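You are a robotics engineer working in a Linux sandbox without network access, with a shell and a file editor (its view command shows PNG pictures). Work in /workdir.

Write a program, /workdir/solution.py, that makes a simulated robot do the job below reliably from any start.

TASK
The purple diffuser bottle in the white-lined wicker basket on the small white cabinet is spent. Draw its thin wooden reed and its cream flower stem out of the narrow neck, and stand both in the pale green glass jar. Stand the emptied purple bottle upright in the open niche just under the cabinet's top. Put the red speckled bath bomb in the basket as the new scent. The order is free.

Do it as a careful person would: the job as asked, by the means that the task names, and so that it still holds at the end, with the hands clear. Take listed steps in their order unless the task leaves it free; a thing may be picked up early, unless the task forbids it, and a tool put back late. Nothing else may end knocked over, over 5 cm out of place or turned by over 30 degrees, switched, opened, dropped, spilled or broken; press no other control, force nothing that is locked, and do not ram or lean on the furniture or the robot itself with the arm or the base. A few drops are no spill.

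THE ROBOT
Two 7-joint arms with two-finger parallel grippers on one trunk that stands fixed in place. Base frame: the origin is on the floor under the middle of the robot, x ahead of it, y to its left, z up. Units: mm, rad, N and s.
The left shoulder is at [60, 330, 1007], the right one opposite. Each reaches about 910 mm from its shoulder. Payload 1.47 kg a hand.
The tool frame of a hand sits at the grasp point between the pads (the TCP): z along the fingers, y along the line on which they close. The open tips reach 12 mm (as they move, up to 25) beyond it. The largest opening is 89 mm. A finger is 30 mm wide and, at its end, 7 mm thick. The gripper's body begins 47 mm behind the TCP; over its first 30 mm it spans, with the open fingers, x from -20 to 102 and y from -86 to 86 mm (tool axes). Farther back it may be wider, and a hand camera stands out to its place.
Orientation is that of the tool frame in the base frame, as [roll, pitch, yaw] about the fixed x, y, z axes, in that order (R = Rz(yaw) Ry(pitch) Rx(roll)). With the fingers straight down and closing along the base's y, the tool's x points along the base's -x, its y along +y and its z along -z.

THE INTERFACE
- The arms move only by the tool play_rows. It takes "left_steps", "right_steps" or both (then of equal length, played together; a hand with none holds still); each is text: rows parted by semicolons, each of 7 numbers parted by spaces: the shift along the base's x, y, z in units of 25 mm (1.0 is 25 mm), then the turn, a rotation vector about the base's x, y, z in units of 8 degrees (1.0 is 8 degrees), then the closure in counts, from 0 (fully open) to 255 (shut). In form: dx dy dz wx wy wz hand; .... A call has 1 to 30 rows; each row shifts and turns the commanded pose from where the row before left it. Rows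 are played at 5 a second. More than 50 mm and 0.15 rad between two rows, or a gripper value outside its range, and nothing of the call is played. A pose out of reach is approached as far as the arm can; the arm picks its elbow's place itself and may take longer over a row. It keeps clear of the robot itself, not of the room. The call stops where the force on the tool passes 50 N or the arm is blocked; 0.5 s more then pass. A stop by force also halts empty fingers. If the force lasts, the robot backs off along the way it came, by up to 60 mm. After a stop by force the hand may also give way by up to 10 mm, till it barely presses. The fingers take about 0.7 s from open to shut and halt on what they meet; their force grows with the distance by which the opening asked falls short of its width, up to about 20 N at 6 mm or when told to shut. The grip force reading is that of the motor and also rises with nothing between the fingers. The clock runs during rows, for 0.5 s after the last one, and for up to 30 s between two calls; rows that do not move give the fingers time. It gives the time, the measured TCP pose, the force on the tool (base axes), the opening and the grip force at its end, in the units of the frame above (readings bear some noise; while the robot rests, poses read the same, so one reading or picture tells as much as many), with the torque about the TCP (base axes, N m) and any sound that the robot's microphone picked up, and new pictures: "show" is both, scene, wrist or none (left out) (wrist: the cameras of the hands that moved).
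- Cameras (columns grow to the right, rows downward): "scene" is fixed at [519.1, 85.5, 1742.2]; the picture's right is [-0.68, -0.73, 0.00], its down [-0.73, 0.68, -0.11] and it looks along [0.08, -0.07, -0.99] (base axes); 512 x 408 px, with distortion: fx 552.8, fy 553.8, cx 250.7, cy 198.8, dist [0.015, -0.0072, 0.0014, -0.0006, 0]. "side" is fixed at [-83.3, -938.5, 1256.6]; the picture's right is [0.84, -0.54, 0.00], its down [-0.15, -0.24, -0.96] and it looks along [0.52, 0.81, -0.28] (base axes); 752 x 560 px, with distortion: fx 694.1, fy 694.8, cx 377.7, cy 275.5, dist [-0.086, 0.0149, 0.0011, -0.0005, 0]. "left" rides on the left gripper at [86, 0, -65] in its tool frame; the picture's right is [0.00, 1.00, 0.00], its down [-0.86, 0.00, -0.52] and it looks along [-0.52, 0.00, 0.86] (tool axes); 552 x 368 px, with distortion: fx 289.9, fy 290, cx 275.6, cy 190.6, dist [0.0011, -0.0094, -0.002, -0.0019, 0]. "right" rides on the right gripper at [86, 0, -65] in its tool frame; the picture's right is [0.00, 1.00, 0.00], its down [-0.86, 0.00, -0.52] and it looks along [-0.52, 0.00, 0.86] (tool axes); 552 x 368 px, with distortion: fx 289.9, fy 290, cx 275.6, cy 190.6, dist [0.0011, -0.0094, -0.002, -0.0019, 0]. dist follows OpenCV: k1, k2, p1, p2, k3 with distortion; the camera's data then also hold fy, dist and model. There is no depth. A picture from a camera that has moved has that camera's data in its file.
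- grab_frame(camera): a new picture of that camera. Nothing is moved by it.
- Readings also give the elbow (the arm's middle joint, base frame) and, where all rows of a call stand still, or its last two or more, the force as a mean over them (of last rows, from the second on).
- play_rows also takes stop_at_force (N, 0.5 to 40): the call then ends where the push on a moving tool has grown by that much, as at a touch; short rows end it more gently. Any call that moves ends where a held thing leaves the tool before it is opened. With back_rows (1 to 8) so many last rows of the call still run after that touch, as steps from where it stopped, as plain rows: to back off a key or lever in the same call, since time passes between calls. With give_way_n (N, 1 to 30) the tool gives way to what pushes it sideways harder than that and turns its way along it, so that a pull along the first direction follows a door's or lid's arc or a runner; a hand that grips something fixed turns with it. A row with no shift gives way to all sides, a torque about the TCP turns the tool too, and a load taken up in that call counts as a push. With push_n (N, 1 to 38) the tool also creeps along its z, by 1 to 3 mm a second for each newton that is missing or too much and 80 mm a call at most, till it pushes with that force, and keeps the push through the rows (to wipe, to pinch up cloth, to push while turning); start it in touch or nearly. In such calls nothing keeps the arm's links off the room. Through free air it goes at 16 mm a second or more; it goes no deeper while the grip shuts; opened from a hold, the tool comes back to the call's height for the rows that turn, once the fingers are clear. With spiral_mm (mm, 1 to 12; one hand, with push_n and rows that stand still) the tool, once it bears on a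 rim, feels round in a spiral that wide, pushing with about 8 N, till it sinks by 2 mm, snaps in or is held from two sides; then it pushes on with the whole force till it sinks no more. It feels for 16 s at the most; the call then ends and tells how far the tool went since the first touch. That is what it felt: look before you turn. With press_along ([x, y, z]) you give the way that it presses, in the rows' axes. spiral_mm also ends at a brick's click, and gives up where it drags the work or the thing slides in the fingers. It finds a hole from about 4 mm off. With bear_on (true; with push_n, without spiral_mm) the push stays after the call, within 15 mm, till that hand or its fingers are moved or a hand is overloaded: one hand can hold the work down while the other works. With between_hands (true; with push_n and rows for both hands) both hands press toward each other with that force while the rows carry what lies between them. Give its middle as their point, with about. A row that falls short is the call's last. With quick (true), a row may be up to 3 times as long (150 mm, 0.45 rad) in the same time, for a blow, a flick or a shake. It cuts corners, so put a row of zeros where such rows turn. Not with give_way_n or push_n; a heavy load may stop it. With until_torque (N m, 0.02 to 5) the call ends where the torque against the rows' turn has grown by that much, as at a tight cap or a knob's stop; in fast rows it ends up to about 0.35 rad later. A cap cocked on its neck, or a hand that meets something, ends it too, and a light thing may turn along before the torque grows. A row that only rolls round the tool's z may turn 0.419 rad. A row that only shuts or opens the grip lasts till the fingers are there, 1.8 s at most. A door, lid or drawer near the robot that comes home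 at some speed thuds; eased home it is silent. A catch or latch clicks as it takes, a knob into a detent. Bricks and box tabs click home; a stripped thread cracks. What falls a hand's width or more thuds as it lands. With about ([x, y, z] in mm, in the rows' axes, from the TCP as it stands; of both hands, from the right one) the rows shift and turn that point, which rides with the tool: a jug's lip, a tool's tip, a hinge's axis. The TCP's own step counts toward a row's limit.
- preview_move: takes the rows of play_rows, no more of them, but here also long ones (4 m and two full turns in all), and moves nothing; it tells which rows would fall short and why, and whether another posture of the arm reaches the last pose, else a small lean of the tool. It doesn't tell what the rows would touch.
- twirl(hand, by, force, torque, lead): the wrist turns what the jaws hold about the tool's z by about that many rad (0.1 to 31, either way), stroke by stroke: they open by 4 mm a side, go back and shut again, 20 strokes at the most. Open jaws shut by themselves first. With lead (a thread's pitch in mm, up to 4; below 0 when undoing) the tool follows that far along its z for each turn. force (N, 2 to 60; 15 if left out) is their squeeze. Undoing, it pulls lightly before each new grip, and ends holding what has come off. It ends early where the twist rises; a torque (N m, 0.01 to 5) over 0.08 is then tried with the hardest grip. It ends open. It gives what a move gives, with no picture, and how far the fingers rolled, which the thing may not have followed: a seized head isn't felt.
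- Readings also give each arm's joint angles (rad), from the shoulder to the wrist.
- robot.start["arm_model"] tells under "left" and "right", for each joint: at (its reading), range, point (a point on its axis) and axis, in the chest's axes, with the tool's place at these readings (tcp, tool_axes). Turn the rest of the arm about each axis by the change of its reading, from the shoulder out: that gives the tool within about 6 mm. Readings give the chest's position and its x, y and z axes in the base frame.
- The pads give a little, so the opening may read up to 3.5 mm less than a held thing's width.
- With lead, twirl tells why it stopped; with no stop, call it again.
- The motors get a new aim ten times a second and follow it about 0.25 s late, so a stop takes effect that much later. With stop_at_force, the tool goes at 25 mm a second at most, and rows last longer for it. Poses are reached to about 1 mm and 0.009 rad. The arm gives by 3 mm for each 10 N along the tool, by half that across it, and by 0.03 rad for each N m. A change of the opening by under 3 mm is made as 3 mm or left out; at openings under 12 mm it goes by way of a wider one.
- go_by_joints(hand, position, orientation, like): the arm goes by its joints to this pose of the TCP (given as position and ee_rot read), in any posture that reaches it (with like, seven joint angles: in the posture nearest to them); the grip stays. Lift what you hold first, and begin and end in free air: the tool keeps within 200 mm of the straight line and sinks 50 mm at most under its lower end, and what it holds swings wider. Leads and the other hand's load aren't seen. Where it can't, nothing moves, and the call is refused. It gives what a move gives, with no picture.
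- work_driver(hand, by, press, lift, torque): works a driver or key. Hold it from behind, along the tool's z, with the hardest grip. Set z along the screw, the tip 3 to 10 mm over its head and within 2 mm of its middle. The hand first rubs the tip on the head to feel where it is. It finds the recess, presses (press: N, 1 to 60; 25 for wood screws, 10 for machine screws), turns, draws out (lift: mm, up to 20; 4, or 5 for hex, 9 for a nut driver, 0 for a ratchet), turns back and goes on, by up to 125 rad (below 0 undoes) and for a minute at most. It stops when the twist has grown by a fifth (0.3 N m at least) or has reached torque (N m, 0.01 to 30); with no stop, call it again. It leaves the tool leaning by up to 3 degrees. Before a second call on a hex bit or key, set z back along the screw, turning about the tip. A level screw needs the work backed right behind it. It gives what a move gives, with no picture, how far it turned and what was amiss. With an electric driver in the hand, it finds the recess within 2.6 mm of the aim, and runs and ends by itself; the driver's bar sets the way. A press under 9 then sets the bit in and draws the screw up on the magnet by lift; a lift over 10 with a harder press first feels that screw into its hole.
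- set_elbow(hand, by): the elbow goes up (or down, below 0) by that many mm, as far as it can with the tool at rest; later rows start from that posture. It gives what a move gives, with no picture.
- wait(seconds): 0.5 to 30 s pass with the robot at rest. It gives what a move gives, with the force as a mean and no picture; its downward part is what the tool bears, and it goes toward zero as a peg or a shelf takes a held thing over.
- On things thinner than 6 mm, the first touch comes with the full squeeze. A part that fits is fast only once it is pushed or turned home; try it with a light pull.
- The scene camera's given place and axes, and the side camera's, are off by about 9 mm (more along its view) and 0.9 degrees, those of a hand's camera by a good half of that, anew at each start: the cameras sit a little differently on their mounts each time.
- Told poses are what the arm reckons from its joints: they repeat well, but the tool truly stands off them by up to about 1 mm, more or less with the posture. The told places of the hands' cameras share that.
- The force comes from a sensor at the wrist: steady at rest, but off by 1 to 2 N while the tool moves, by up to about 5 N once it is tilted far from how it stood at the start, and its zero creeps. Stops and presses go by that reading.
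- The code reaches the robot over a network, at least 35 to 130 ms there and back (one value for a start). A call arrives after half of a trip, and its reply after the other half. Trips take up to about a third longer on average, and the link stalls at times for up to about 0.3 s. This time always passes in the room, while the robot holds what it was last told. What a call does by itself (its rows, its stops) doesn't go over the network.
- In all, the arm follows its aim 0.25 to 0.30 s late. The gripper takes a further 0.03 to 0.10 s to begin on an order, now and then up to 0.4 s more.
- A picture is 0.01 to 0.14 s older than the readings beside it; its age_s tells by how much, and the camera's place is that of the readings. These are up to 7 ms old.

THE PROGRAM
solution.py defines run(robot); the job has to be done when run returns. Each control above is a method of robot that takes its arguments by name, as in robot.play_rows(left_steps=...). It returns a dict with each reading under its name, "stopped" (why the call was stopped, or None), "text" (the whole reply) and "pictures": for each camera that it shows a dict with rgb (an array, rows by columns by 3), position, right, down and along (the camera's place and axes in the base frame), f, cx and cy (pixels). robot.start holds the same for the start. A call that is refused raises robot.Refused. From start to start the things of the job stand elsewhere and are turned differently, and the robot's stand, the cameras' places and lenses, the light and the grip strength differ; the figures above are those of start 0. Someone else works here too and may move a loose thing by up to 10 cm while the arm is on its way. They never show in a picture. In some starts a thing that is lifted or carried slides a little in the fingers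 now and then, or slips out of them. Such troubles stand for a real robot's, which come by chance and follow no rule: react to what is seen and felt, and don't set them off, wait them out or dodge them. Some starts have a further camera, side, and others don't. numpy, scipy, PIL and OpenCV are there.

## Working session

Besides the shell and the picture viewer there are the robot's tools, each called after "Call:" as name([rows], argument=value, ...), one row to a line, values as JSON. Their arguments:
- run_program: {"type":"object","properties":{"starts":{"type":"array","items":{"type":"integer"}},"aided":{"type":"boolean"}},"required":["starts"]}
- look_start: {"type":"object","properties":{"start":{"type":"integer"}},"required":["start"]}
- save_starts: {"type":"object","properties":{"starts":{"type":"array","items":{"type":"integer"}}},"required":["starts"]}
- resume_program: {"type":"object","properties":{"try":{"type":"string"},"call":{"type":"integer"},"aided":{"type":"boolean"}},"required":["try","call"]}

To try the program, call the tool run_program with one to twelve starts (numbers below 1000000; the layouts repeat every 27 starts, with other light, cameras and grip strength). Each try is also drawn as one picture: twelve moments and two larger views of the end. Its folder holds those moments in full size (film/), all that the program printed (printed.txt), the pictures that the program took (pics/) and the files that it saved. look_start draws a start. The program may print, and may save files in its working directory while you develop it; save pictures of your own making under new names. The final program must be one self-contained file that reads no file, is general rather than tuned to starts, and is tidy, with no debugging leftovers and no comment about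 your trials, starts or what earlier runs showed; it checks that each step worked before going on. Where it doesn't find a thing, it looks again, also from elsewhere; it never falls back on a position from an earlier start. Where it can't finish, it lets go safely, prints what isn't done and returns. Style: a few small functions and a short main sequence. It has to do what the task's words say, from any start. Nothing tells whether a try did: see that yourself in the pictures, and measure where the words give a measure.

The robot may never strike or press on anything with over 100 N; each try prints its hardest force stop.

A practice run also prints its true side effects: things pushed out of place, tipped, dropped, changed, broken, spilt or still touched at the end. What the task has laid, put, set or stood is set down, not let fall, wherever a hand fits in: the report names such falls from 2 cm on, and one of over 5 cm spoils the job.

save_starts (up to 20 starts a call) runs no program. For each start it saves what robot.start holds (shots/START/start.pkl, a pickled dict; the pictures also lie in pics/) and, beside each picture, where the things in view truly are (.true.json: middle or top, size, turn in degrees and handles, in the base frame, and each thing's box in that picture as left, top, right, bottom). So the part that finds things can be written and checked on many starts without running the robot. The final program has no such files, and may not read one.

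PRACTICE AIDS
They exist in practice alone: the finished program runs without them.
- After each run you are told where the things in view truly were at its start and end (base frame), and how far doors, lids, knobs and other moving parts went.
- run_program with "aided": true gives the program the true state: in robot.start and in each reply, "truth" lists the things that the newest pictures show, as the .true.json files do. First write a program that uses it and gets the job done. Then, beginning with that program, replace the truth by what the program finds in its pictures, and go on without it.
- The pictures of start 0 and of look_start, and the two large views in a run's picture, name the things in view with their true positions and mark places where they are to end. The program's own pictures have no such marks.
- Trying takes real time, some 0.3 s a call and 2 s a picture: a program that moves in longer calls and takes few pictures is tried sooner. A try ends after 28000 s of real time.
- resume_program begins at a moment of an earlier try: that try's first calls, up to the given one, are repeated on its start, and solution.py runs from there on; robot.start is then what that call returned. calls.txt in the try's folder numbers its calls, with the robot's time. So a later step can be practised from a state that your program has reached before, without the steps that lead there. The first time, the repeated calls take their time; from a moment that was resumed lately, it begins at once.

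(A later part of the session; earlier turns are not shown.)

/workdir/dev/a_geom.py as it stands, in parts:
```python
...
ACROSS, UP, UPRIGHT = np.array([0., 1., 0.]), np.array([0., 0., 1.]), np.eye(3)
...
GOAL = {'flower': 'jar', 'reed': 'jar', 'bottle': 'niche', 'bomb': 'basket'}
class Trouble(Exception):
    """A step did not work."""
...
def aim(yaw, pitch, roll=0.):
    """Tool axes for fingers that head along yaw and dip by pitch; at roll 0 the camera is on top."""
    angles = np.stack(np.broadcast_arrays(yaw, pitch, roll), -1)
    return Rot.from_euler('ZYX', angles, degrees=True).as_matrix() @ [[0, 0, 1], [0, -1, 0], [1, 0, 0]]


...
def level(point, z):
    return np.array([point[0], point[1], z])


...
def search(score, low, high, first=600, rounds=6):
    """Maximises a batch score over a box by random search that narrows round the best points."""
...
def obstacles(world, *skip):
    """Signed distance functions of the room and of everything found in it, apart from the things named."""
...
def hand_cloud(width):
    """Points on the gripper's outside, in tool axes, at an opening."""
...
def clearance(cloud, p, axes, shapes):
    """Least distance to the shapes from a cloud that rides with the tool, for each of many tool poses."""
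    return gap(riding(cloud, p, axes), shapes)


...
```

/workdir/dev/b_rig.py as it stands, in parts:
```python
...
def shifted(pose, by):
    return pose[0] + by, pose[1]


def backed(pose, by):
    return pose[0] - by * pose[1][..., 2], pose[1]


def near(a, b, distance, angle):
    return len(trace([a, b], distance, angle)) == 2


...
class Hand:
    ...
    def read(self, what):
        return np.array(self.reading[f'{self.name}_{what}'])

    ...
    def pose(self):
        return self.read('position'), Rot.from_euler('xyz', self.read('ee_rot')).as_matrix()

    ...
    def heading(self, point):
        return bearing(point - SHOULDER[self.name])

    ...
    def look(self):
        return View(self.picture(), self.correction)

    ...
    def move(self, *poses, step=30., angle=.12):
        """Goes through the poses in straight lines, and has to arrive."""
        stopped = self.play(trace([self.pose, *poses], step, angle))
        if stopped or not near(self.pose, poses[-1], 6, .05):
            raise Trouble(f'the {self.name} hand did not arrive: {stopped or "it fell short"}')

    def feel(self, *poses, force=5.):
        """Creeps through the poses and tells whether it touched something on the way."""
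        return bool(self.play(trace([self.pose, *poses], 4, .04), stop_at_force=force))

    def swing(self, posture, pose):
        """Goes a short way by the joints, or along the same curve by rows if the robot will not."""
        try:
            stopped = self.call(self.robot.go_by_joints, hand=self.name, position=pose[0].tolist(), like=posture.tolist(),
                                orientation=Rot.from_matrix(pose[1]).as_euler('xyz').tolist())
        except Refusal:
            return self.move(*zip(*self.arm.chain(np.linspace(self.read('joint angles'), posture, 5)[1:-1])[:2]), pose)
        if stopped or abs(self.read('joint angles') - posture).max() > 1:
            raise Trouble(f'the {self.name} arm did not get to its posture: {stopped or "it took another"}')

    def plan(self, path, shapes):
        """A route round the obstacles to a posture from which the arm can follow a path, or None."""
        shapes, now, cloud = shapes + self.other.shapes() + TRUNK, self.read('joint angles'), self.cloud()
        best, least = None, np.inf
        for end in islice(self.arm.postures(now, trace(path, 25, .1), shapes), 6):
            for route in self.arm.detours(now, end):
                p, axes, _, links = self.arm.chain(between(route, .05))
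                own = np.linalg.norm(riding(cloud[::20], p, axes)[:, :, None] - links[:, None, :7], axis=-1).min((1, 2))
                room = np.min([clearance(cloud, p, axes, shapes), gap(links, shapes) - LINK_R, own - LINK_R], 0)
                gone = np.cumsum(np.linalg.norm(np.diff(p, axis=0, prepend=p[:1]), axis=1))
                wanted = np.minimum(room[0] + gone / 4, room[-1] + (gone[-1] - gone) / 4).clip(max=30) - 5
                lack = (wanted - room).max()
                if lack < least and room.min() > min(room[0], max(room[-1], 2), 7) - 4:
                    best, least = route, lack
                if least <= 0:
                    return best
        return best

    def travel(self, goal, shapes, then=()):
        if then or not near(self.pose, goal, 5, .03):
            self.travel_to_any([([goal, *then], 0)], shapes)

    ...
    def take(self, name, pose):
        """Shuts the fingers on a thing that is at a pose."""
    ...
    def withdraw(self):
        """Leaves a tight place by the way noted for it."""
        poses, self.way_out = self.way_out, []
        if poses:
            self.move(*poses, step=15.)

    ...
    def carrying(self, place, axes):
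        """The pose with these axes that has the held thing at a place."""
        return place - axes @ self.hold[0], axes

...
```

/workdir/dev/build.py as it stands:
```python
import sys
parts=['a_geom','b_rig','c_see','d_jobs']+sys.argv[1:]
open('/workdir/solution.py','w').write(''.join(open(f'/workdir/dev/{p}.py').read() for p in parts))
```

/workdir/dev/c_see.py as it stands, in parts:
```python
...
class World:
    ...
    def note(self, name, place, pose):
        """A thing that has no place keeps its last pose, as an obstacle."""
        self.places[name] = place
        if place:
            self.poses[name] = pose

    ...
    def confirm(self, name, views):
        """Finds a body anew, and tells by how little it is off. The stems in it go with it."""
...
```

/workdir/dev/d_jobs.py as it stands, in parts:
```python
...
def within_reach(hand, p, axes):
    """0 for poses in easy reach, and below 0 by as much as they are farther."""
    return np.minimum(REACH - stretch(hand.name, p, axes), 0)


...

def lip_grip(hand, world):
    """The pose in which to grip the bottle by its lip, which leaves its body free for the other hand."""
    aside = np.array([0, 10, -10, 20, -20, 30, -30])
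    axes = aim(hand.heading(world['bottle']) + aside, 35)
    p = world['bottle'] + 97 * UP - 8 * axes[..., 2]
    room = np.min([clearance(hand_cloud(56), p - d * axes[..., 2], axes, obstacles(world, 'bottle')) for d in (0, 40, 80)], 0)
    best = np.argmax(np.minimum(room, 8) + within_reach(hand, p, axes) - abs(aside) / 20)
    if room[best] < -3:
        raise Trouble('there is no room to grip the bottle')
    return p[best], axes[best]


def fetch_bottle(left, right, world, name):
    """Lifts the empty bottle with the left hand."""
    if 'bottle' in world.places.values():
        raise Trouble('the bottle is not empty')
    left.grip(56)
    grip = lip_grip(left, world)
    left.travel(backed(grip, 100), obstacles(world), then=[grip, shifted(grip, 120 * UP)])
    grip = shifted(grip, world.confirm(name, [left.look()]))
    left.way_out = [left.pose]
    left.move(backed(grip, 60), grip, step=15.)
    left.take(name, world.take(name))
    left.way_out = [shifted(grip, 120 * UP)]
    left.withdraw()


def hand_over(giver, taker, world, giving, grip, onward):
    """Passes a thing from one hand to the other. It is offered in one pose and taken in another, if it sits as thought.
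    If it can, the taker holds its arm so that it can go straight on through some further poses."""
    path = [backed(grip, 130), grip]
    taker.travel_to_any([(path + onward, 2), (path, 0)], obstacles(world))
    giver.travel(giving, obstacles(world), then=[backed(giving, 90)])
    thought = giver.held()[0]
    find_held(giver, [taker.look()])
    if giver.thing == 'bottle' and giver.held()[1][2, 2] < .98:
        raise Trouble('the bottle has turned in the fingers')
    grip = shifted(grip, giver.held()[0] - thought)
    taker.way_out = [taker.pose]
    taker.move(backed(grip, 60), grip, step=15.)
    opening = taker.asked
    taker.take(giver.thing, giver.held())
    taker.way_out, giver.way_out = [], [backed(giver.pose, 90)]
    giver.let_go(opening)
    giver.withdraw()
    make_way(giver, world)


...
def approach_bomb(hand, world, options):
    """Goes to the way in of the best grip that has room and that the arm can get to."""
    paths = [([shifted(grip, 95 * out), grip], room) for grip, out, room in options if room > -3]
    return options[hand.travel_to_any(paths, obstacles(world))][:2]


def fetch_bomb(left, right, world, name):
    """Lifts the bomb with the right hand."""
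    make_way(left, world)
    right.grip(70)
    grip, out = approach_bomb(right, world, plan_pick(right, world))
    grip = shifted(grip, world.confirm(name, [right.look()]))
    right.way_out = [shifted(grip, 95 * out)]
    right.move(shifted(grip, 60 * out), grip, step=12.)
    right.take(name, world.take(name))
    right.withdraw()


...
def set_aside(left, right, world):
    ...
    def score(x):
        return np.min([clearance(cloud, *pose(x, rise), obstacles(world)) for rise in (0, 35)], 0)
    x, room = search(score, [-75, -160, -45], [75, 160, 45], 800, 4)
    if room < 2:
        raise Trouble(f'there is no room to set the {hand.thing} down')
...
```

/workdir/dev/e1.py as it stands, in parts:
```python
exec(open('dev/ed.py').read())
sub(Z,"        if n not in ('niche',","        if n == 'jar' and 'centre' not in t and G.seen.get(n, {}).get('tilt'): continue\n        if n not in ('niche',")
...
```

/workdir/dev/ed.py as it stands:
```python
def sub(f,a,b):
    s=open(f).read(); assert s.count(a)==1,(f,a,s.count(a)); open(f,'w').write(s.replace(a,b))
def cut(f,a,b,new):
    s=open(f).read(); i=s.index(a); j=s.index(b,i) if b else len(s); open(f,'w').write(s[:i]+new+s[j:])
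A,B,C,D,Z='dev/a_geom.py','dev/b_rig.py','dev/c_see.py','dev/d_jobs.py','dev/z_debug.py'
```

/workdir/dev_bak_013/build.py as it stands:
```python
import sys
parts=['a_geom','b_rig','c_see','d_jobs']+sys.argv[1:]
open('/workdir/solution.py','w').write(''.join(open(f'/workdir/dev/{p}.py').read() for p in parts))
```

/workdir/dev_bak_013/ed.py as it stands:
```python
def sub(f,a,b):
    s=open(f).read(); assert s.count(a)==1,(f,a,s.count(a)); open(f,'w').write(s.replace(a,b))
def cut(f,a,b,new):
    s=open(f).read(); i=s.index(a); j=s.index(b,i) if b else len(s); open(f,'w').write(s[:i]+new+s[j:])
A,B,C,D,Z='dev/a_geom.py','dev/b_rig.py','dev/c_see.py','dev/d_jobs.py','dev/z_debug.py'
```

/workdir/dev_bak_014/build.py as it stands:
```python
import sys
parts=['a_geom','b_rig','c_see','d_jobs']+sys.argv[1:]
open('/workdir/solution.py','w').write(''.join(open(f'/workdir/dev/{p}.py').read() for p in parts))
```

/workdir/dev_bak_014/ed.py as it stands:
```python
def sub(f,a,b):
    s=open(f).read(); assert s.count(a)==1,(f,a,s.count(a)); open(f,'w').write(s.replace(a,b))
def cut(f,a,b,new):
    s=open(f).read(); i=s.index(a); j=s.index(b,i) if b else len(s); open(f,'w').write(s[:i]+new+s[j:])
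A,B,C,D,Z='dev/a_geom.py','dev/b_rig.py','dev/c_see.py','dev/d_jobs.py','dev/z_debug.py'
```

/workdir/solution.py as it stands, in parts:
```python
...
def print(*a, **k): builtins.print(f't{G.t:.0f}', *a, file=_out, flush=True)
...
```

```bash
cat /tmp/bash_jobs.1000/5c9e618c3d0c/stdout | sed 's/reed az [-0-9]* |//; s/flower az [-0-9]* |//' | cut -c1-330
```

```text
2
0 | [690  45] | 60s t237 c150 p31 rad42 |   pickr 10 | placer -2 | placel 6 | [put_bomb l L3.8] | <put_bomb l end 3> | bomb drop -4 by left | OK
      put_bomb:lhand-reed=3 put_bomb:load-tin=1
1 | [690  95] | 44s t222 c141 p31 rad41 | [put_flower l c0.3] |   [put_bottle r* L2.5] | pickr 10 | placer -3 | placel 7 | bomb drop -1 by left | OK
     
2 | [790  45] | 36s t197 c125 p31 rad34 |   [put_bottle r c0.3] | [put_bottle r L4.2] | pickr 11 | placer -4 | placel 4 | bomb drop -1 by left | OK
      put_bomb:lhand-basket=1 put_bomb:load-tin=2
3 | [790  45] | 36s t200 c127 p31 rad34 |   xput_bottle | [put_bottle r* L5.1] | pickr 12 | placer -4 | placel 3 | bomb drop -4 by left | OK
      put_bomb:lhand-cabinet=0 put_bomb:lhand-basket=-2 put_bomb:lhand-tin=1 put_bomb:load-tin=2
4 | [690  -5] | 53s t213 c135 p31 rad38 |   pickr 8 | placer -0 | placel 7 | [put_bomb l L3.7] | bomb drop -0 by left | OK
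     
5 | [740  45] | 42s t189 c120 p31 rad31 |   pickr 11 | placer -1 | placel 7 | bomb drop -3 by left | OK
      put_bomb:lhand-basket=2
6 | [740  45] | 47s t203 c129 p31 rad35 |   pickr 9 | placer -5 | placel 3 | bomb drop -1 by left | OK
      fetch_bottle:lhand-reed=-7 put_bomb:lhand-basket=3 put_bomb:lhand-tin=0 put_bomb:lhand-reed=2
7 | [690  45] | 34s t173 c109 p30 rad30 |   pickr 2 | placer 7 | bomb drop -3 by right | OK
      fetch_bomb:rhand-cabinet=3
8 | [740  -5] | 38s t201 c128 p31 rad34 | <put_flower r end 1> |  <put_reed r end 1> |  pickr 14 | placer -2 | placel 6 | bomb drop -2 by left | OK
      put_flower~:rhand-room=1 put_reed~:rhand-room=1
9 | [740  45] | 41s t199 c126 p31 rad33 |   <fetch_bottle l end 5> | pickr 7 | placer -1 | placel 6 | bomb drop -3 by left | OK
     
10 | [690  95] | 41s t226 c143 p31 rad41 |  [put_reed l c0.3] |  [put_bottle r* L2.5] | pickr 13 | placer -1 | placel 8 | bomb drop -1 by left | OK
     
11 | [690  -5] | 45s t194 c122 p30 rad34 |   pickr 1 | <fetch_bomb r end 2> | placer 7 | bomb drop -0 by right | OK
      fetch_reed:lhand-room=3 fetch_bomb:rhand-room=2 fetch_bomb:rhand-jar=3 fetch_bomb~:rhand-room=2
12 | [740  45] | 40s t209 c132 p31 rad34 |   pickr 6 | placer -4 | placel 5 | bomb drop -4 by left | OK
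     
13 | [740  45] | 43s t197 c125 p31 rad34 |   pickr 9 | placer -0 | placel 7 | bomb drop -2 by left | OK
      put_bomb:lhand-basket=3
14 | [740  -5] | 41s t194 c123 p31 rad31 |   pickr 12 | placer -0 | placel 6 | bomb drop -4 by left | OK
      put_bomb:lhand-basket=2
15 | [590  95] | 93s t226 c142 p30 rad44 | [put_flower l c0.4] |  xput_reed | [put_reed l c0.3] |  [put_bottle r L3.6] | [put_bottle r c0.3] | [put_bottle r* L3.3] | [survey r L4.0] | pickr 8 | placer 8 | [put_bomb r* L2.5] | bomb drop -2 by right | OK
      survey~:llimit-=6 survey~:rlimit-=0 put_bottle~:rlimit-=0
16 | [790  45] | 32s t209 c132 p31 rad37 |   [put_bottle r c0.3] | [put_bottle r L4.2] | pickr 12 | placer -5 | placel 0 | [put_bomb l* L2.7] | bomb drop -0 by left | OK
      put_bomb:lhand-basket=-1 put_bomb:lhand-tin=2
17 | [740  45] | 42s t197 c125 p31 rad32 |   pickr 8 | placer 0 | placel 8 | bomb drop -0 by left | OK
     
18 | [740  45] | 50s t214 c136 p31 rad37 |   pickr 14 | placer -6 | placel 6 | bomb drop -3 by left | OK
      put_bomb:load-tin=2
19 | [740  45] | 46s t191 c121 p31 rad32 |   pickr 6 | placer -1 | placel 6 | bomb drop -1 by left | OK
     
20 | [740  45] | 41s t200 c127 p31 rad33 |   pickr -0 | placer -6 | placel 6 | [put_bomb l c0.4] | bomb drop -2 by left | OK
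      fetch_bomb:rhand-room=1 fetch_bomb:rhand-basket=2 fetch_bomb:rhand-jar=1 put_bomb:lhand-basket=2
21 | [740  -5] | 64s t194 c123 p31 rad32 |   pickr 12 | [fetch_bomb r L3.7] | placer -1 | placel 6 | bomb drop -2 by left | OK
      put_bomb:lhand-basket=2
22 | [690  95] | 45s t231 c146 p31 rad41 | [put_flower l c0.4] |   [put_bottle r* L2.5] | pickr 9 | placer -3 | placel 8 | bomb drop -3 by left | OK
     
23 | [790  45] | 35s t198 c126 p31 rad35 |   [put_bottle r c0.3] | [put_bottle r L4.2] | pickr 5 | [fetch_bomb r L3.4] | placer -3 | placel 5 | bomb drop -1 by left | OK
      put_bomb:lhand-basket=2 put_bomb:load-tin=3
24 | [740  45] | 40s t203 c129 p31 rad35 |   pickr 10 | placer -1 | placel 6 | [put_bomb l c0.4] | bomb drop -4 by left | OK
     
25 | [740  -5] | 45s t195 c124 p31 rad32 |   pickr 10 | placer -4 | placel 6 | bomb drop -3 by left | OK
     
26 | [790  45] | 36s t199 c126 p31 rad35 |   xput_bottle | [put_bottle r* L5.1] | pickr 7 | [fetch_bomb r L3.7] | placer -4 | placel 3 | bomb drop -3 by left | OK
      put_bomb:lhand-basket=-0
```

```bash
cd /workdir; python3 - <<'E'
exec(open('dev/ed.py').read())
sub(B, "max(room[-1], 2), 7) - 4", "max(room[-1], -2), 7) - 4")
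cut(D, 'def lip_grip(', 'def hand_over(', '''def lip_grip(hand, world):
    """The pose in which to grip the bottle by its lip, which leaves its body free for the other hand."""
    aside = np.array([0, 10, -10, 20, -20, 30, -30])
    axes = aim(hand.heading(world['bottle']) + aside, 35)
    grip = world['bottle'] + 97 * UP - 8 * axes[..., 2], axes
    passed = [backed(grip, 100), backed(grip, 50), grip, shifted(grip, 50 * UP), shifted(grip, 100 * UP)]
    room = np.min([clearance(hand_cloud(56), *pose, obstacles(world, 'bottle')) for pose in passed], 0)
    best = np.argmax(np.minimum(room, 8) + within_reach(hand, *grip) - abs(aside) / 20)
    return grip[0][best], axes[best]


def fetch_bottle(left, right, world, name):
    """Lifts the empty bottle with the left hand."""
    if 'bottle' in world.places.values():
        raise Trouble('the bottle is not empty')
    left.grip(56)
    grip = lip_grip(left, world)
    left.travel(backed(grip, 100), obstacles(world), then=[grip, shifted(grip, 120 * UP)])
    grip = shifted(grip, world.confirm(name, [left.look()]))
    left.way_out = [left.pose]
    left.move(backed(grip, 60), step=15.)
    if left.feel(grip, force=8.):
        raise Trouble('the left hand met something on its way to the bottle')
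    left.take(name, world.take(name))
    left.way_out = [shifted(grip, 120 * UP)]
    left.withdraw()


''')
E
export OMP_NUM_THREADS=1 OPENBLAS_NUM_THREADS=1; echo 6 9 15 16 | xargs -P 2 -n 1 python3 dev/fake.py 2>&1 | cut -c1-520 | sed 's/{[^}]*}//g; s/(reed leans[^)]*)//; s/| *|/|/g; s/| *|/|/g'; cat dev/fake_aside.py
```

```text
9 | [740  45] | 49s t202 c127 p31 rad33 | flower az 210 | reed az 126 | pickr 7 | placer -1 | placel 6 | bomb drop -3 by left | OK
     
6 | [740  45] | 56s t206 c130 p31 rad35 | flower az 139 | reed az 70 | pickr 9 | placer -5 | placel 3 | bomb drop -1 by left | OK
      put_bomb:lhand-basket=3 put_bomb:lhand-tin=0 put_bomb:lhand-reed=2
16 | [790  45] | 43s t219 c138 p31 rad38 | flower az 178 | reed az 109 | [put_bottle r c0.3] | [put_bottle r L4.2] | pickr 12 | placer -5 | placel -2 | bomb drop -1 by left | OK
      fetch_bottle:lhand-reed=2 put_bomb:lhand-tin=-1
15 | [590  95] | 119s t229 c143 p30 rad44 | [put_flower l c0.4] | flower az 226 | xput_reed | [put_reed l c0.3] | reed az 102 | [put_bottle r L3.6] | [put_bottle r c0.3] | [put_bottle r* L3.3] | [survey r L4.0] | pickr 8 | placer 8 | [put_bomb r* L2.5] | bomb drop -2 by right | OK
      survey~:llimit-=6 survey~:rlimit-=0 put_bottle~:rlimit-=0
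src=open('dev/fake.py').read()
src=src.replace("LIM={","""
import os
_ho=put_bottle
def put_bottle(left,right,world,name):
    if left.thing:
        station=np.array([500.,0,1020]); right.grip(70)
        hand_over(left, right, world, left.carrying(station, left.upright(-45)), backed((station + 37 * UP, aim(45, 22)), 3), [])
    raise Trouble('forced')
LIM={""").replace("{'bomb':816,'bottle':560}","{'bomb':816,'bottle':782}").replace("s.w.note(n,GOAL[n],pose)","s.w.note(n,GOAL[n],pose); s.notes.append(f'{n} at {(pose[0]-level(s.w.cabinet,0)).round()}')")
exec(src)
```

```bash
cd /workdir; python3 - <<'E'
exec(open('dev/ed.py').read())
sub(B, '''    def swing(self''', '''    def reach_in(self, pose):
        """Creeps to a pose in a tight place, and has to arrive."""
        self.feel(pose, force=8.)
        if not near(self.pose, pose, 6, .05):
            raise Trouble(f'the {self.name} hand met something on its way in')

    def swing(self''')
sub(D, """    if left.feel(grip, force=8.):
        raise Trouble('the left hand met something on its way to the bottle')
""", """    left.reach_in(grip)
""")
sub(D, """    right.move(shifted(grip, 60 * out), grip, step=12.)
""", """    right.move(shifted(grip, 60 * out), step=12.)
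    right.reach_in(grip)
""")
sub(D, "for grip, out, room in options if room > -3]", "for grip, out, room in options if room > -8]")
sub(D, "Goes to the way in of the best grip that has room and that the arm can get to.", "Goes to the way in of the roomiest grip that the arm can get to.")
E
cat > dev/fake_aside2.py <<'E'
src=open('dev/fake.py').read()
src=src.replace("LIM={","""
def put_bomb(left,right,world,name):
    if os.environ.get('L') and right.thing:
        station = np.array([470., 0, 1080]); left.grip(76)
        hand_over(right, left, world, right.carrying(station, aim(60, 25)), backed((station, aim(-60, 25, -90)), 7), [])
    raise Trouble('forced')
LIM={""").replace("{'bomb':816,'bottle':560}","{'bomb':811,'bottle':560}").replace("s.w.note(n,GOAL[n],pose)","s.w.note(n,GOAL[n],pose); s.notes.append(f'{n} at {(pose[0]-level(s.w.cabinet,0)).round()}')")
exec(src)
E
export OMP_NUM_THREADS=1 OPENBLAS_NUM_THREADS=1; (L=1 python3 dev/fake_aside2.py 8 2; python3 dev/fake_aside2.py 5 ) > /tmp/a.txt 2>&1 & python3 dev/fake_aside.py 8 2 > /tmp/b.txt 2>&1; wait; cat /tmp/a.txt /tmp/b.txt | sed 's/{[^}]*}//g; s/(reed leans[^)]*)//; s/| *|/|/g; s/| *|/|/g' | cut -c1-520
```

```text
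8 | [740  -5] | 38s t212 c132 p37 rad35 | <put_flower r end 1> | flower az 217 | flower at [  39. -143.  788.] | <put_reed r end 1> | reed az 71 | reed at [  19. -182.  788.] | bottle at [-45. -10. 557.] | pickr 14 | !!fetch_bomb: forced | !!transfer: forced | bomb drop -8 by left | bomb at [-61. -81. 808.] | OK
      put_flower~:rhand-room=1 put_reed~:rhand-room=1
2 | [790  45] | 42s t185 c117 p53 rad32 | flower az 172 | flower at [ -44. -136.  788.] | reed az 120 | reed at [ -62. -156.  788.] | [put_bottle r c0.3] | [put_bottle r L4.2] | bottle at [-45. -10. 557.] | pickr 11 | !!fetch_bomb: forced | !!transfer: forced | xset_aside | !!set_aside: the left arm finds no way | !!survey: Not done: the bomb is not seen in the basket
     
5 | [740  45] | 39s t186 c114 p36 rad30 | flower az 202 | flower at [ -50. -161.  788.] | reed az 140 | reed at [ -54. -185.  788.] | bottle at [-45. -10. 557.] | pickr 11 | !!fetch_bomb: forced | !!transfer: forced | [set_aside r c0.3] | bomb drop -8 by right | bomb at [  47. -136.  808.] | OK
     
8 | [740  -5] | 48s t197 c124 p38 rad32 | <put_flower r end 1> | flower az 217 | flower at [  39. -143.  788.] | <put_reed r end 1> | reed az 71 | reed at [  19. -182.  788.] | !!fetch_bottle: forced | !!transfer: forced | <set_aside r end -1> | bottle at [ -75. -141.  779.] | pickr 13 | placer -1 | placel 6 | bomb drop -2 by left | bomb at [ 19.  67. 814.] | OK
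      put_flower~:rhand-room=1 put_reed~:rhand-room=1 set_aside~:rhand-flower=-1 set_aside:rhand-bomb=1 set_aside:rhand-flower=-1 put_bomb:lhand-basket=3
2 | [790  45] | 29s t112 c72 p50 rad19 | flower az 172 | flower at [ -44. -136.  788.] | reed az 120 | reed at [ -62. -156.  788.] | !!fetch_bottle: forced | !!transfer: forced | !!set_aside: there is no room to set the bottle down | !!survey: Not done: the bottle is not seen in the niche; the bomb is not seen in the basket
     
```

```bash
cd /workdir; python3 - <<'E'
exec(open('dev/ed.py').read())
sub(D, """        return np.min([clearance(cloud, *pose(x, rise), obstacles(world)) for rise in (0, 35)], 0)
    x, room = search(score, [-75, -160, -45], [75, 160, 45], 800, 4)
    if room < 2:""", """        room = np.min([clearance(cloud, *pose(x, rise), obstacles(world)) for rise in (0, 35, 70)], 0)
        return room + within_reach(hand, *pose(x, 0))
    x, room = search(score, [-80, -165, -70], [80, 165, 70], 800, 4)
    if room < -5:""")
E
export OMP_NUM_THREADS=1 OPENBLAS_NUM_THREADS=1; (L=1 python3 dev/fake_aside2.py 16 2; python3 dev/fake_aside2.py 3 ) > /tmp/a.txt 2>&1 & python3 dev/fake_aside.py 8 2 5 > /tmp/b.txt 2>&1; wait; cat /tmp/a.txt /tmp/b.txt | sed 's/{[^}]*}//g; s/(reed leans[^)]*)//; s/| *|/|/g; s/| *|/|/g' | cut -c1-520
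```

```text
16 | [790  45] | 47s t203 c128 p53 rad35 | flower az 178 | flower at [-16. -59. 788.] | reed az 109 | reed at [-32. -81. 788.] | [put_bottle r c0.3] | [put_bottle r L4.2] | bottle at [-45. -10. 557.] | pickr 12 | !!fetch_bomb: forced | !!transfer: forced | xset_aside | !!set_aside: the left arm finds no way | !!survey: Not done: the bomb is not seen in the basket
      fetch_bottle:lhand-reed=2
2 | [790  45] | 34s t212 c132 p37 rad37 | flower az 172 | flower at [ -44. -136.  788.] | reed az 120 | reed at [ -62. -156.  788.] | [put_bottle r c0.3] | [put_bottle r L4.2] | bottle at [-45. -10. 557.] | pickr 11 | !!fetch_bomb: forced | !!transfer: forced | [set_aside l c0.3] | bomb drop -8 by left | bomb at [  33. -105.  808.] | OK
      set_aside:lhand-basket=-4 set_aside:lhand-jar=-10 set_aside:lhand-reed=0
3 | [790  45] | 29s t187 c115 p36 rad32 | flower az 181 | flower at [-46. -69. 788.] | reed az 136 | reed at [-53. -87. 788.] | xput_bottle | [put_bottle r* L5.1] | bottle at [-45. -10. 557.] | pickr 12 | !!fetch_bomb: forced | !!transfer: forced | bomb drop -8 by right | bomb at [ -47. -165.  808.] | OK
     
8 | [740  -5] | 47s t194 c122 p38 rad31 | <put_flower r end 1> | flower az 217 | flower at [  39. -143.  788.] | <put_reed r end 1> | reed az 71 | reed at [  19. -182.  788.] | !!fetch_bottle: forced | !!transfer: forced | bottle at [ -80. -137.  779.] | pickr 13 | placer -2 | placel 6 | bomb drop -2 by left | bomb at [ 19.  67. 814.] | OK
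      put_flower~:rhand-room=1 put_reed~:rhand-room=1 set_aside:rhand-bomb=2 put_bomb:lhand-basket=3
2 | [790  45] | 53s t203 c127 p38 rad35 | flower az 172 | flower at [ -44. -136.  788.] | reed az 120 | reed at [ -62. -156.  788.] | !!fetch_bottle: forced | !!transfer: forced | <set_aside r end 4> | [set_aside r* L2.9] | bottle at [-47.  25. 779.] | pickr 10 | placer -9 | placel -0 | bomb drop -2 by left | bomb at [  8. 137. 814.] | OK
      set_aside:rhand-basket=-4 put_bomb:lhand-basket=-1 put_bomb:lhand-tin=2 put_bomb:load-tin=-1
5 | [740  45] | 80s t200 c124 p37 rad35 | flower az 202 | flower at [ -50. -161.  788.] | reed az 140 | reed at [ -54. -185.  788.] | !!fetch_bottle: forced | !!transfer: forced | [set_aside r* L4.0] | bottle at [-80. 165. 779.] | pickr 11 | placer 3 | [put_bomb r c0.3] | [put_bomb r* L2.7] | bomb drop -3 by right | bomb at [ 24. -27. 813.] | OK
      set_aside:rhand-basket=-2 put_bomb:rhand-basket=-1
```

```bash
cd /workdir; python3 - <<'E'
exec(open('dev/ed.py').read())
sub(D, "    if room < -5:", "    if room < 0:")
E
python3 dev/build.py; wc solution.py; python3 -m pyflakes solution.py 2>&1 | head; python3 -c "import ast;ast.parse(open('solution.py').read())"; grep -n -i -E 'debug|truth|pickle|open\(' solution.py; awk 'length>140' solution.py | wc -l; rm -rf dev_bak_015; cp -r dev dev_bak_015; python3 -c "print([(s,s%27) for s in (1000,1002,1005,1007,1010,1013,1014,1019,1022,1025)])"
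```

```text
 1192  7336 57562 solution.py
python3.13: No module named pyflakes
2
[(1000, 1), (1002, 3), (1005, 6), (1007, 8), (1010, 11), (1013, 14), (1014, 15), (1019, 20), (1022, 23), (1025, 26)]
```

Call:
run_program(starts=[1000,1002,1005,1007,1010,1013,1014,1019,1022,1025], aided=false)

```text
start 1000: the program ran to its end; ended at 284 s after 172 calls; force stops 0; side effects: none; picture: runs/015_start1000/film.png
truly, at the start (base frame, mm): diffuser reed middle [729.0, 154.0, 908.0], turned 25.0 degrees; cutting jar top [611.0, -43.0, 786.0], turned 92.0 degrees; diffuser flower middle [721.0, 151.0, 889.0], turned -20.0 degrees; reed diffuser bottle middle [725.0, 162.0, 841.0], turned -20.0 degrees; side cabinet niche top [690.0, 95.0, 560.0], turned -90.0 degrees; bath bomb middle [740.0, -39.0, 810.0], turned 79.0 degrees; wicker basket top [685.0, 202.0, 787.0], turned 0.0 degrees; cutting jar middle [611.0, -43.0, 820.0], turned 92.0 degrees
truly, at the end (base frame, mm): diffuser reed middle [580.0, -19.0, 883.0], turned 28.0 degrees; cutting jar top [611.0, -43.0, 786.0], turned 92.0 degrees; diffuser flower middle [582.0, -55.0, 865.0], turned -61.0 degrees; reed diffuser bottle middle [648.0, 83.0, 614.0], turned -83.0 degrees; side cabinet niche top [690.0, 95.0, 560.0], turned -90.0 degrees; bath bomb middle [703.0, 162.0, 816.0], turned 6.0 degrees; wicker basket top [685.0, 202.0, 787.0], turned 0.0 degrees; cutting jar middle [611.0, -43.0, 820.0], turned 92.0 degrees; patterned tin middle [675.0, 217.0, 829.0], turned -12.0 degrees; wicker basket middle [685.0, 202.0, 826.0], turned 3.0 degrees; toothbrush middle [765.0, -281.0, 900.0], turned -59.0 degrees; toothbrush middle [757.0, -319.0, 899.0], turned -23.0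 degrees; tongue cleaner middle [777.0, -270.0, 913.0], turned 1.0 degrees; toothbrush middle [775.0, -319.0, 898.0], turned 29.0 degrees; toothbrush holder middle [752.0, -295.0, 849.0], turned 0.0 degrees; basin tap lever middle [700.0, -448.0, 921.0], turned to -0.0 degrees (shut 0.0, open 25.0)
truly, parts that move: basin tap lever turns from 0 (shut) to 25 (open) degrees: -0 at the start, -0 to -0 on the way, -0 at the end; pop-up plug slides from 0 (shut) to 11 (open) mm: -0 at the start, -0 to -0 on the way, -0 at the end; side cabinet door turns from 0 (shut) to 105 (open) degrees: 0 at the start, 0 to 0 on the way, 0 at the end
the left hand did not arrive: it fell short
All done.

start 1002: the program ran to its end; ended at 278 s after 193 calls; force stops 0; side effects: none; picture: runs/015_start1002/film.png
truly, at the start (base frame, mm): diffuser reed middle [829.0, 77.0, 908.0], turned 25.0 degrees; cutting jar top [720.0, -25.0, 786.0], turned -6.0 degrees; diffuser flower middle [821.0, 74.0, 889.0], turned -20.0 degrees; reed diffuser bottle middle [825.0, 85.0, 841.0], turned -20.0 degrees; side cabinet niche top [790.0, 45.0, 560.0], turned -90.0 degrees; bath bomb middle [821.0, -101.0, 810.0], turned -89.0 degrees
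truly, at the end (base frame, mm): diffuser reed middle [698.0, 7.0, 882.0], turned 46.0 degrees; cutting jar top [720.0, -25.0, 786.0], turned -6.0 degrees; diffuser flower middle [691.0, -36.0, 865.0], turned -78.0 degrees; reed diffuser bottle middle [740.0, 29.0, 614.0], turned -68.0 degrees; side cabinet niche top [790.0, 45.0, 560.0], turned -90.0 degrees; bath bomb middle [795.0, 91.0, 815.0], turned -39.0 degrees; wicker basket top [785.0, 125.0, 787.0], turned 0.0 degrees; patterned tin middle [775.0, 140.0, 829.0], turned -10.0 degrees; wicker basket middle [785.0, 125.0, 826.0], turned 3.0 degrees; cutting jar middle [720.0, -25.0, 820.0], turned -6.0 degrees; toothbrush middle [865.0, -331.0, 900.0], turned -59.0 degrees; toothbrush middle [857.0, -369.0, 899.0], turned -23.0 degrees; tongue cleaner middle [877.0, -320.0, 913.0], turned 1.0 degrees; toothbrush middle [875.0, -369.0, 898.0], turned 29.0 degrees; toothbrush holder middle [852.0, -345.0, 849.0], turned 0.0 degrees; basin tap lever middle [800.0, -498.0, 921.0], turned to -0.0 degrees (shut 0.0, open 25.0)
truly, parts that move: basin tap lever turns from 0 (shut) to 25 (open) degrees: -0 at the start, -0 to -0 on the way, -0 at the end; side cabinet door turns from 0 (shut) to 105 (open) degrees: 0 at the start, 0 to 0 on the way, 0 at the end; tap head turns from -40 (shut) to 40 (open) degrees: -0 at the start, -0 to -0 on the way, -0 at the end
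the flower is not where it was
All done.

start 1005: the program ran to its end; ended at 285 s after 203 calls; force stops 0; side effects: none; picture: runs/015_start1005/film.png
truly, at the start (base frame, mm): diffuser reed middle [779.0, 88.0, 908.0], turned 25.0 degrees; cutting jar top [702.0, -37.0, 786.0], turned -134.0 degrees; diffuser flower middle [771.0, 85.0, 889.0], turned -20.0 degrees; reed diffuser bottle middle [775.0, 96.0, 841.0], turned -20.0 degrees; side cabinet niche top [740.0, 45.0, 560.0], turned -90.0 degrees; bath bomb middle [809.0, -117.0, 810.0], turned 62.0 degrees; cutting jar middle [702.0, -37.0, 820.0], turned -134.0 degrees
truly, at the end (base frame, mm): diffuser reed middle [696.0, 2.0, 883.0], turned 28.0 degrees; cutting jar top [702.0, -36.0, 786.0], turned -135.0 degrees; diffuser flower middle [671.0, -40.0, 866.0], turned -77.0 degrees; reed diffuser bottle middle [698.0, 34.0, 614.0], turned -48.0 degrees; bath bomb middle [769.0, 74.0, 816.0], turned -30.0 degrees; wicker basket top [735.0, 136.0, 787.0], turned 0.0 degrees; patterned tin middle [725.0, 151.0, 829.0], turned -12.0 degrees; wicker basket middle [735.0, 136.0, 826.0], turned 3.0 degrees; toothbrush middle [815.0, -331.0, 900.0], turned -59.0 degrees; cutting jar middle [702.0, -36.0, 820.0], turned -135.0 degrees; toothbrush middle [807.0, -369.0, 899.0], turned -23.0 degrees; tongue cleaner middle [827.0, -320.0, 913.0], turned 1.0 degrees; toothbrush middle [825.0, -369.0, 898.0], turned 29.0 degrees; toothbrush holder middle [802.0, -345.0, 849.0], turned 0.0 degrees; basin tap lever middle [750.0, -498.0, 921.0], turned to -0.0 degrees (shut 0.0, open 25.0)
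truly, parts that move: basin tap lever turns from 0 (shut) to 25 (open) degrees: -0 at the start, -0 to -0 on the way, -0 at the end; pop-up plug slides from 0 (shut) to 11 (open) mm: -0 at the start, -0 to -0 on the way, -0 at the end; tap head turns from -40 (shut) to 40 (open) degrees: -0 at the start, -0 to -0 on the way, -0 at the end; side cabinet door turns from 0 (shut) to 105 (open) degrees: 0 at the start, 0 to 0 on the way, 0 at the end
All done.

start 1007: the program ran to its end; ended at 237 s after 151 calls; force stops 0; side effects: none; picture: runs/015_start1007/film.png
truly, at the start (base frame, mm): diffuser reed middle [779.0, 67.0, 908.0], turned 25.0 degrees; cutting jar top [760.0, -162.0, 786.0], turned 6.0 degrees; diffuser flower middle [771.0, 64.0, 889.0], turned -20.0 degrees; reed diffuser bottle middle [775.0, 75.0, 841.0], turned -20.0 degrees; side cabinet niche top [740.0, -5.0, 560.0], turned -90.0 degrees; bath bomb middle [666.0, -69.0, 810.0], turned 162.0 degrees; wicker basket top [735.0, 115.0, 787.0], turned 0.0 degrees
truly, at the end (base frame, mm): diffuser reed middle [775.0, -126.0, 884.0], turned 20.0 degrees; cutting jar top [760.0, -162.0, 786.0], turned 7.0 degrees; diffuser flower middle [735.0, -180.0, 864.0], turned -45.0 degrees; reed diffuser bottle middle [691.0, -16.0, 614.0], turned -76.0 degrees; bath bomb middle [760.0, 72.0, 815.0], turned 176.0 degrees; wicker basket top [735.0, 115.0, 787.0], turned 0.0 degrees; patterned tin middle [725.0, 130.0, 829.0], turned -12.0 degrees; wicker basket middle [735.0, 115.0, 826.0], turned 3.0 degrees; toothbrush middle [815.0, -381.0, 900.0], turned -59.0 degrees; toothbrush middle [807.0, -419.0, 899.0], turned -23.0 degrees; tongue cleaner middle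 [827.0, -370.0, 913.0], turned 1.0 degrees; cutting jar middle [760.0, -162.0, 820.0], turned 7.0 degrees; toothbrush middle [825.0, -419.0, 898.0], turned 29.0 degrees; toothbrush holder middle [802.0, -395.0, 849.0], turned 0.0 degrees; basin tap lever middle [750.0, -548.0, 921.0], turned to -0.0 degrees (shut 0.0, open 25.0)
truly, parts that move: basin tap lever turns from 0 (shut) to 25 (open) degrees: -0 at the start, -0 to -0 on the way, -0 at the end; tap head turns from -40 (shut) to 40 (open) degrees: -0 at the start, -0 to -0 on the way, -0 at the end; pop-up plug slides from 0 (shut) to 11 (open) mm: -0 at the start, -0 to -0 on the way, -0 at the end; side cabinet door turns from 0 (shut) to 105 (open) degrees: 0 at the start, 0 to 0 on the way, 0 at the end
All done.

start 1010: the program ran to its end; ended at 262 s after 148 calls; force stops 0; side effects: none; picture: runs/015_start1010/film.png
truly, at the start (base frame, mm): diffuser reed middle [729.0, -32.0, 908.0], turned 25.0 degrees; cutting jar top [662.0, -172.0, 786.0], turned 179.0 degrees; diffuser flower middle [721.0, -35.0, 889.0], turned -20.0 degrees; reed diffuser bottle middle [725.0, -24.0, 841.0], turned -20.0 degrees; side cabinet niche top [690.0, -5.0, 560.0], turned -90.0 degrees; bath bomb middle [740.0, -169.0, 810.0], turned 0.0 degrees; wicker basket top [685.0, 16.0, 787.0], turned 0.0 degrees
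truly, at the end (base frame, mm): diffuser reed middle [628.0, -193.0, 883.0], turned 16.0 degrees; cutting jar top [661.0, -172.0, 786.0], turned 179.0 degrees; diffuser flower middle [632.0, -163.0, 866.0], turned -92.0 degrees; reed diffuser bottle middle [648.0, -18.0, 614.0], turned -60.0 degrees; side cabinet niche top [690.0, -5.0, 560.0], turned -90.0 degrees; bath bomb middle [711.0, -44.0, 815.0], turned 61.0 degrees; wicker basket top [685.0, 16.0, 787.0], turned 0.0 degrees; cutting jar middle [661.0, -172.0, 820.0], turned 179.0 degrees; patterned tin middle [675.0, 31.0, 829.0], turned -12.0 degrees; toothbrush middle [765.0, -381.0, 900.0], turned -59.0 degrees; toothbrush middle [757.0, -419.0, 899.0], turned -23.0 degrees; tongue cleaner middle [777.0, -370.0, 913.0], turned 1.0 degrees; wicker basket middle [685.0, 16.0, 826.0], turned 3.0 degrees; toothbrush middle [775.0, -419.0, 898.0], turned 29.0 degrees; toothbrush holder middle [752.0, -395.0, 849.0], turned 0.0 degrees; basin tap lever middle [700.0, -548.0, 921.0], turned to -0.0 degrees (shut 0.0, open 25.0)
truly, parts that move: basin tap lever turns from 0 (shut) to 25 (open) degrees: -0 at the start, -0 to -0 on the way, -0 at the end; tap head turns from -40 (shut) to 40 (open) degrees: -0 at the start, -0 to -0 on the way, -0 at the end; soap pump slides from 0 (shut) to 11 (open) mm: -0 at the start, -0 to -0 on the way, -0 at the end; side cabinet door turns from 0 (shut) to 105 (open) degrees: 0 at the start, 0 to 0 on the way, 0 at the end
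All done.

start 1013: the program ran to its end; ended at 235 s after 148 calls; force stops 0; side effects: none; picture: runs/015_start1013/film.png
truly, at the start (base frame, mm): diffuser reed middle [779.0, 29.0, 908.0], turned 25.0 degrees; cutting jar top [669.0, -165.0, 786.0], turned -26.0 degrees; diffuser flower middle [771.0, 26.0, 889.0], turned -20.0 degrees; reed diffuser bottle middle [775.0, 37.0, 841.0], turned -20.0 degrees; side cabinet niche top [740.0, -5.0, 560.0], turned -90.0 degrees; bath bomb middle [771.0, -103.0, 810.0], turned -136.0 degrees; wicker basket top [735.0, 77.0, 787.0], turned 0.0 degrees; cutting jar middle [669.0, -165.0, 820.0], turned -26.0 degrees
truly, at the end (base frame, mm): diffuser reed middle [645.0, -134.0, 882.0], turned 30.0 degrees; cutting jar top [669.0, -165.0, 786.0], turned -26.0 degrees; diffuser flower middle [638.0, -168.0, 866.0], turned -46.0 degrees; reed diffuser bottle middle [695.0, -15.0, 614.0], turned -72.0 degrees; bath bomb middle [762.0, 25.0, 815.0], turned -112.0 degrees; wicker basket top [735.0, 77.0, 787.0], turned 0.0 degrees; cutting jar middle [669.0, -165.0, 820.0], turned -26.0 degrees; patterned tin middle [725.0, 92.0, 829.0], turned -12.0 degrees; wicker basket middle [735.0, 77.0, 826.0], turned 3.0 degrees; toothbrush middle [815.0, -381.0, 900.0], turned -59.0 degrees; toothbrush middle [807.0, -419.0, 899.0], turned -23.0 degrees; tongue cleaner middle [827.0, -370.0, 913.0], turned 1.0 degrees; toothbrush middle [825.0, -419.0, 898.0], turned 29.0 degrees; toothbrush holder middle [802.0, -395.0, 849.0], turned 0.0 degrees
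truly, parts that move: pop-up plug slides from 0 (shut) to 11 (open) mm: -0 at the start, -0 to -0 on the way, -0 at the end; side cabinet door turns from 0 (shut) to 105 (open) degrees: 0 at the start, 0 to 0 on the way, 0 at the end; tap head turns from -40 (shut) to 40 (open) degrees: -0 at the start, -0 to -0 on the way, -0 at the end
All done.

start 1014: the program ran to its end; ended at 301 s after 166 calls; force stops 0; side effects: none; picture: runs/015_start1014/film.png
truly, at the start (base frame, mm): diffuser reed middle [629.0, 67.0, 908.0], turned 25.0 degrees; cutting jar top [527.0, -52.0, 786.0], turned 23.0 degrees; diffuser flower middle [621.0, 64.0, 889.0], turned -20.0 degrees; reed diffuser bottle middle [625.0, 75.0, 841.0], turned -20.0 degrees; side cabinet niche top [590.0, 95.0, 560.0], turned -90.0 degrees; bath bomb middle [640.0, -70.0, 810.0], turned 0.0 degrees; wicker basket top [585.0, 115.0, 787.0], turned 0.0 degrees; cutting jar middle [527.0, -52.0, 820.0], turned 23.0 degrees; toothbrush middle [665.0, -281.0, 900.0], turned -59.0 degrees; tongue cleaner middle [677.0, -270.0, 913.0], turned 1.0 degrees; toothbrush middle [657.0, -319.0, 899.0], turned -23.0 degrees; patterned tin middle [575.0, 130.0, 829.0], turned -12.0 degrees; toothbrush middle [675.0, -319.0, 898.0], turned 29.0 degrees; wicker basket middle [585.0, 115.0, 826.0], turned 3.0 degrees
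truly, at the end (base frame, mm): diffuser reed middle [511.0, -21.0, 883.0], turned 24.0 degrees; cutting jar top [528.0, -56.0, 786.0], turned 24.0 degrees; diffuser flower middle [511.0, -81.0, 866.0], turned -58.0 degrees; reed diffuser bottle middle [546.0, 79.0, 614.0], turned -48.0 degrees; bath bomb middle [588.0, 62.0, 815.0], turned -46.0 degrees; wicker basket top [585.0, 115.0, 787.0], turned 0.0 degrees; cutting jar middle [528.0, -56.0, 820.0], turned 24.0 degrees; toothbrush middle [665.0, -281.0, 900.0], turned -59.0 degrees; patterned tin middle [575.0, 130.0, 829.0], turned -12.0 degrees; tongue cleaner middle [677.0, -270.0, 913.0], turned 1.0 degrees; toothbrush middle [657.0, -319.0, 899.0], turned -23.0 degrees; toothbrush middle [675.0, -319.0, 898.0], turned 29.0 degrees; wicker basket middle [585.0, 115.0, 826.0], turned 3.0 degrees; toothbrush holder middle [652.0, -295.0, 849.0], turned 0.0 degrees; basin tap lever middle [600.0, -448.0, 921.0], turned to -0.0 degrees (shut 0.0, open 25.0); empty toothpaste tube middle [672.0, -375.0, 875.0], turned -90.0 degrees
truly, parts that move: basin tap lever turns from 0 (shut) to 25 (open) degrees: -0 at the start, -0 to -0 on the way, -0 at the end; tap head turns from -40 (shut) to 40 (open) degrees: -0 at the start, -0 to -0 on the way, -0 at the end; pop-up plug slides from 0 (shut) to 11 (open) mm: -0 at the start, -0 to -0 on the way, -0 at the end; side cabinet door turns from 0 (shut) to 105 (open) degrees: 0 at the start, 0 to 0 on the way, 0 at the end; far basin cupboard door turns from 0 (shut) to 100 (open) degrees: 0 at the start, 0 to 0 on the way, 0 at the end
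All done.

start 1019: the program ran to its end; ended at 263 s after 159 calls; force stops 0; side effects: none; picture: runs/015_start1019/film.png
truly, at the start (base frame, mm): diffuser reed middle [779.0, 76.0, 908.0], turned 25.0 degrees; cutting jar top [698.0, -48.0, 786.0], turned -97.0 degrees; diffuser flower middle [771.0, 73.0, 889.0], turned -20.0 degrees; reed diffuser bottle middle [775.0, 84.0, 841.0], turned -20.0 degrees; side cabinet niche top [740.0, 45.0, 560.0], turned -90.0 degrees; bath bomb middle [782.0, -37.0, 810.0], turned -97.0 degrees; wicker basket top [735.0, 124.0, 787.0], turned 0.0 degrees; patterned tin middle [725.0, 139.0, 829.0], turned -12.0 degrees; wicker basket middle [735.0, 124.0, 826.0], turned 3.0 degrees
truly, at the end (base frame, mm): diffuser reed middle [673.0, -18.0, 883.0], turned 30.0 degrees; cutting jar top [698.0, -48.0, 786.0], turned -97.0 degrees; diffuser flower middle [668.0, -55.0, 865.0], turned -53.0 degrees; reed diffuser bottle middle [695.0, 31.0, 614.0], turned -90.0 degrees; bath bomb middle [753.0, 66.0, 815.0], turned 48.0 degrees; wicker basket top [735.0, 124.0, 787.0], turned 0.0 degrees; patterned tin middle [725.0, 139.0, 829.0], turned -12.0 degrees; wicker basket middle [735.0, 124.0, 826.0], turned 3.0 degrees; cutting jar middle [698.0, -48.0, 820.0], turned -97.0 degrees; toothbrush middle [815.0, -331.0, 900.0], turned -59.0 degrees; toothbrush middle [807.0, -369.0, 899.0], turned -23.0 degrees; tongue cleaner middle [827.0, -320.0, 913.0], turned 1.0 degrees; toothbrush middle [825.0, -369.0, 898.0], turned 29.0 degrees; toothbrush holder middle [802.0, -345.0, 849.0], turned 0.0 degrees; basin tap lever middle [750.0, -498.0, 921.0], turned to -0.0 degrees (shut 0.0, open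 25.0)
truly, parts that move: basin tap lever turns from 0 (shut) to 25 (open) degrees: -0 at the start, -0 to -0 on the way, -0 at the end; tap head turns from -40 (shut) to 40 (open) degrees: -0 at the start, -0 to -0 on the way, -0 at the end; side cabinet door turns from 0 (shut) to 105 (open) degrees: 0 at the start, 0 to 0 on the way, 0 at the end
All done.

start 1022: the program ran to its end; ended at 255 s after 158 calls; force stops 0; side effects: none; picture: runs/015_start1022/film.png
truly, at the start (base frame, mm): diffuser reed middle [829.0, 112.0, 908.0], turned 25.0 degrees; cutting jar top [729.0, -98.0, 786.0], turned -50.0 degrees; diffuser flower middle [821.0, 109.0, 889.0], turned -20.0 degrees; reed diffuser bottle middle [825.0, 120.0, 841.0], turned -20.0 degrees; side cabinet niche top [790.0, 45.0, 560.0], turned -90.0 degrees; bath bomb middle [840.0, -86.0, 810.0], turned 29.0 degrees
truly, at the end (base frame, mm): diffuser reed middle [703.0, -68.0, 882.0], turned 41.0 degrees; cutting jar top [729.0, -98.0, 786.0], turned -50.0 degrees; diffuser flower middle [698.0, -103.0, 866.0], turned -44.0 degrees; reed diffuser bottle middle [742.0, 37.0, 614.0], turned -83.0 degrees; side cabinet niche top [790.0, 45.0, 560.0], turned -90.0 degrees; bath bomb middle [808.0, 97.0, 816.0], turned -126.0 degrees; wicker basket top [785.0, 160.0, 787.0], turned 0.0 degrees; cutting jar middle [729.0, -98.0, 820.0], turned -50.0 degrees; patterned tin middle [775.0, 175.0, 829.0], turned -12.0 degrees; wicker basket middle [785.0, 160.0, 826.0], turned 3.0 degrees; toothbrush middle [865.0, -331.0, 900.0], turned -59.0 degrees; toothbrush middle [857.0, -369.0, 899.0], turned -23.0 degrees; tongue cleaner middle [877.0, -320.0, 913.0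], turned 1.0 degrees; toothbrush middle [875.0, -369.0, 898.0], turned 29.0 degrees; toothbrush holder middle [852.0, -345.0, 849.0], turned 0.0 degrees; basin tap lever middle [800.0, -498.0, 921.0], turned to -0.0 degrees (shut 0.0, open 25.0)
truly, parts that move: basin tap lever turns from 0 (shut) to 25 (open) degrees: -0 at the start, -0 to -0 on the way, -0 at the end; tap head turns from -40 (shut) to 40 (open) degrees: -0 at the start, -0 to -0 on the way, -0 at the end; pop-up plug slides from 0 (shut) to 11 (open) mm: -0 at the start, -0 to -0 on the way, -0 at the end; side cabinet door turns from 0 (shut) to 105 (open) degrees: 0 at the start, 0 to 0 on the way, 0 at the end
All done.

start 1025: the program ran to its end; ended at 272 s after 163 calls; force stops 0; side effects: none; picture: runs/015_start1025/film.png
truly, at the start (base frame, mm): diffuser reed middle [829.0, 109.0, 908.0], turned 25.0 degrees; cutting jar top [794.0, -111.0, 786.0], turned 68.0 degrees; diffuser flower middle [821.0, 106.0, 889.0], turned -20.0 degrees; reed diffuser bottle middle [825.0, 117.0, 841.0], turned -20.0 degrees; side cabinet niche top [790.0, 45.0, 560.0], turned -90.0 degrees; bath bomb middle [812.0, -8.0, 810.0], turned -85.0 degrees
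truly, at the end (base frame, mm): diffuser reed middle [759.0, -125.0, 885.0], turned 34.0 degrees; cutting jar top [791.0, -113.0, 786.0], turned 67.0 degrees; diffuser flower middle [777.0, -140.0, 865.0], turned -31.0 degrees; reed diffuser bottle middle [746.0, 36.0, 614.0], turned -80.0 degrees; bath bomb middle [818.0, 103.0, 816.0], turned -42.0 degrees; wicker basket top [785.0, 157.0, 787.0], turned 0.0 degrees; patterned tin middle [775.0, 172.0, 829.0], turned -12.0 degrees; wicker basket middle [785.0, 157.0, 826.0], turned 3.0 degrees; cutting jar middle [791.0, -113.0, 820.0], turned 67.0 degrees; toothbrush middle [865.0, -331.0, 900.0], turned -59.0 degrees; toothbrush middle [857.0, -369.0, 899.0], turned -23.0 degrees; tongue cleaner middle [877.0, -320.0, 913.0], turned 1.0 degrees; toothbrush middle [875.0, -369.0, 898.0], turned 29.0 degrees; toothbrush holder middle [852.0, -345.0, 849.0], turned 0.0 degrees; basin tap lever middle [800.0, -498.0, 921.0], turned to -0.0 degrees (shut 0.0, open 25.0)
truly, parts that move: tap head turns from -40 (shut) to 40 (open) degrees: -0 at the start, -0 to -0 on the way, -0 at the end; pop-up plug slides from 0 (shut) to 11 (open) mm: -0 at the start, -0 to -0 on the way, -0 at the end; basin tap lever turns from 0 (shut) to 25 (open) degrees: -0 at the start, -0 to -0 on the way, -0 at the end; side cabinet door turns from 0 (shut) to 105 (open) degrees: 0 at the start, 0 to 0 on the way, 0 at the end
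All done.
```

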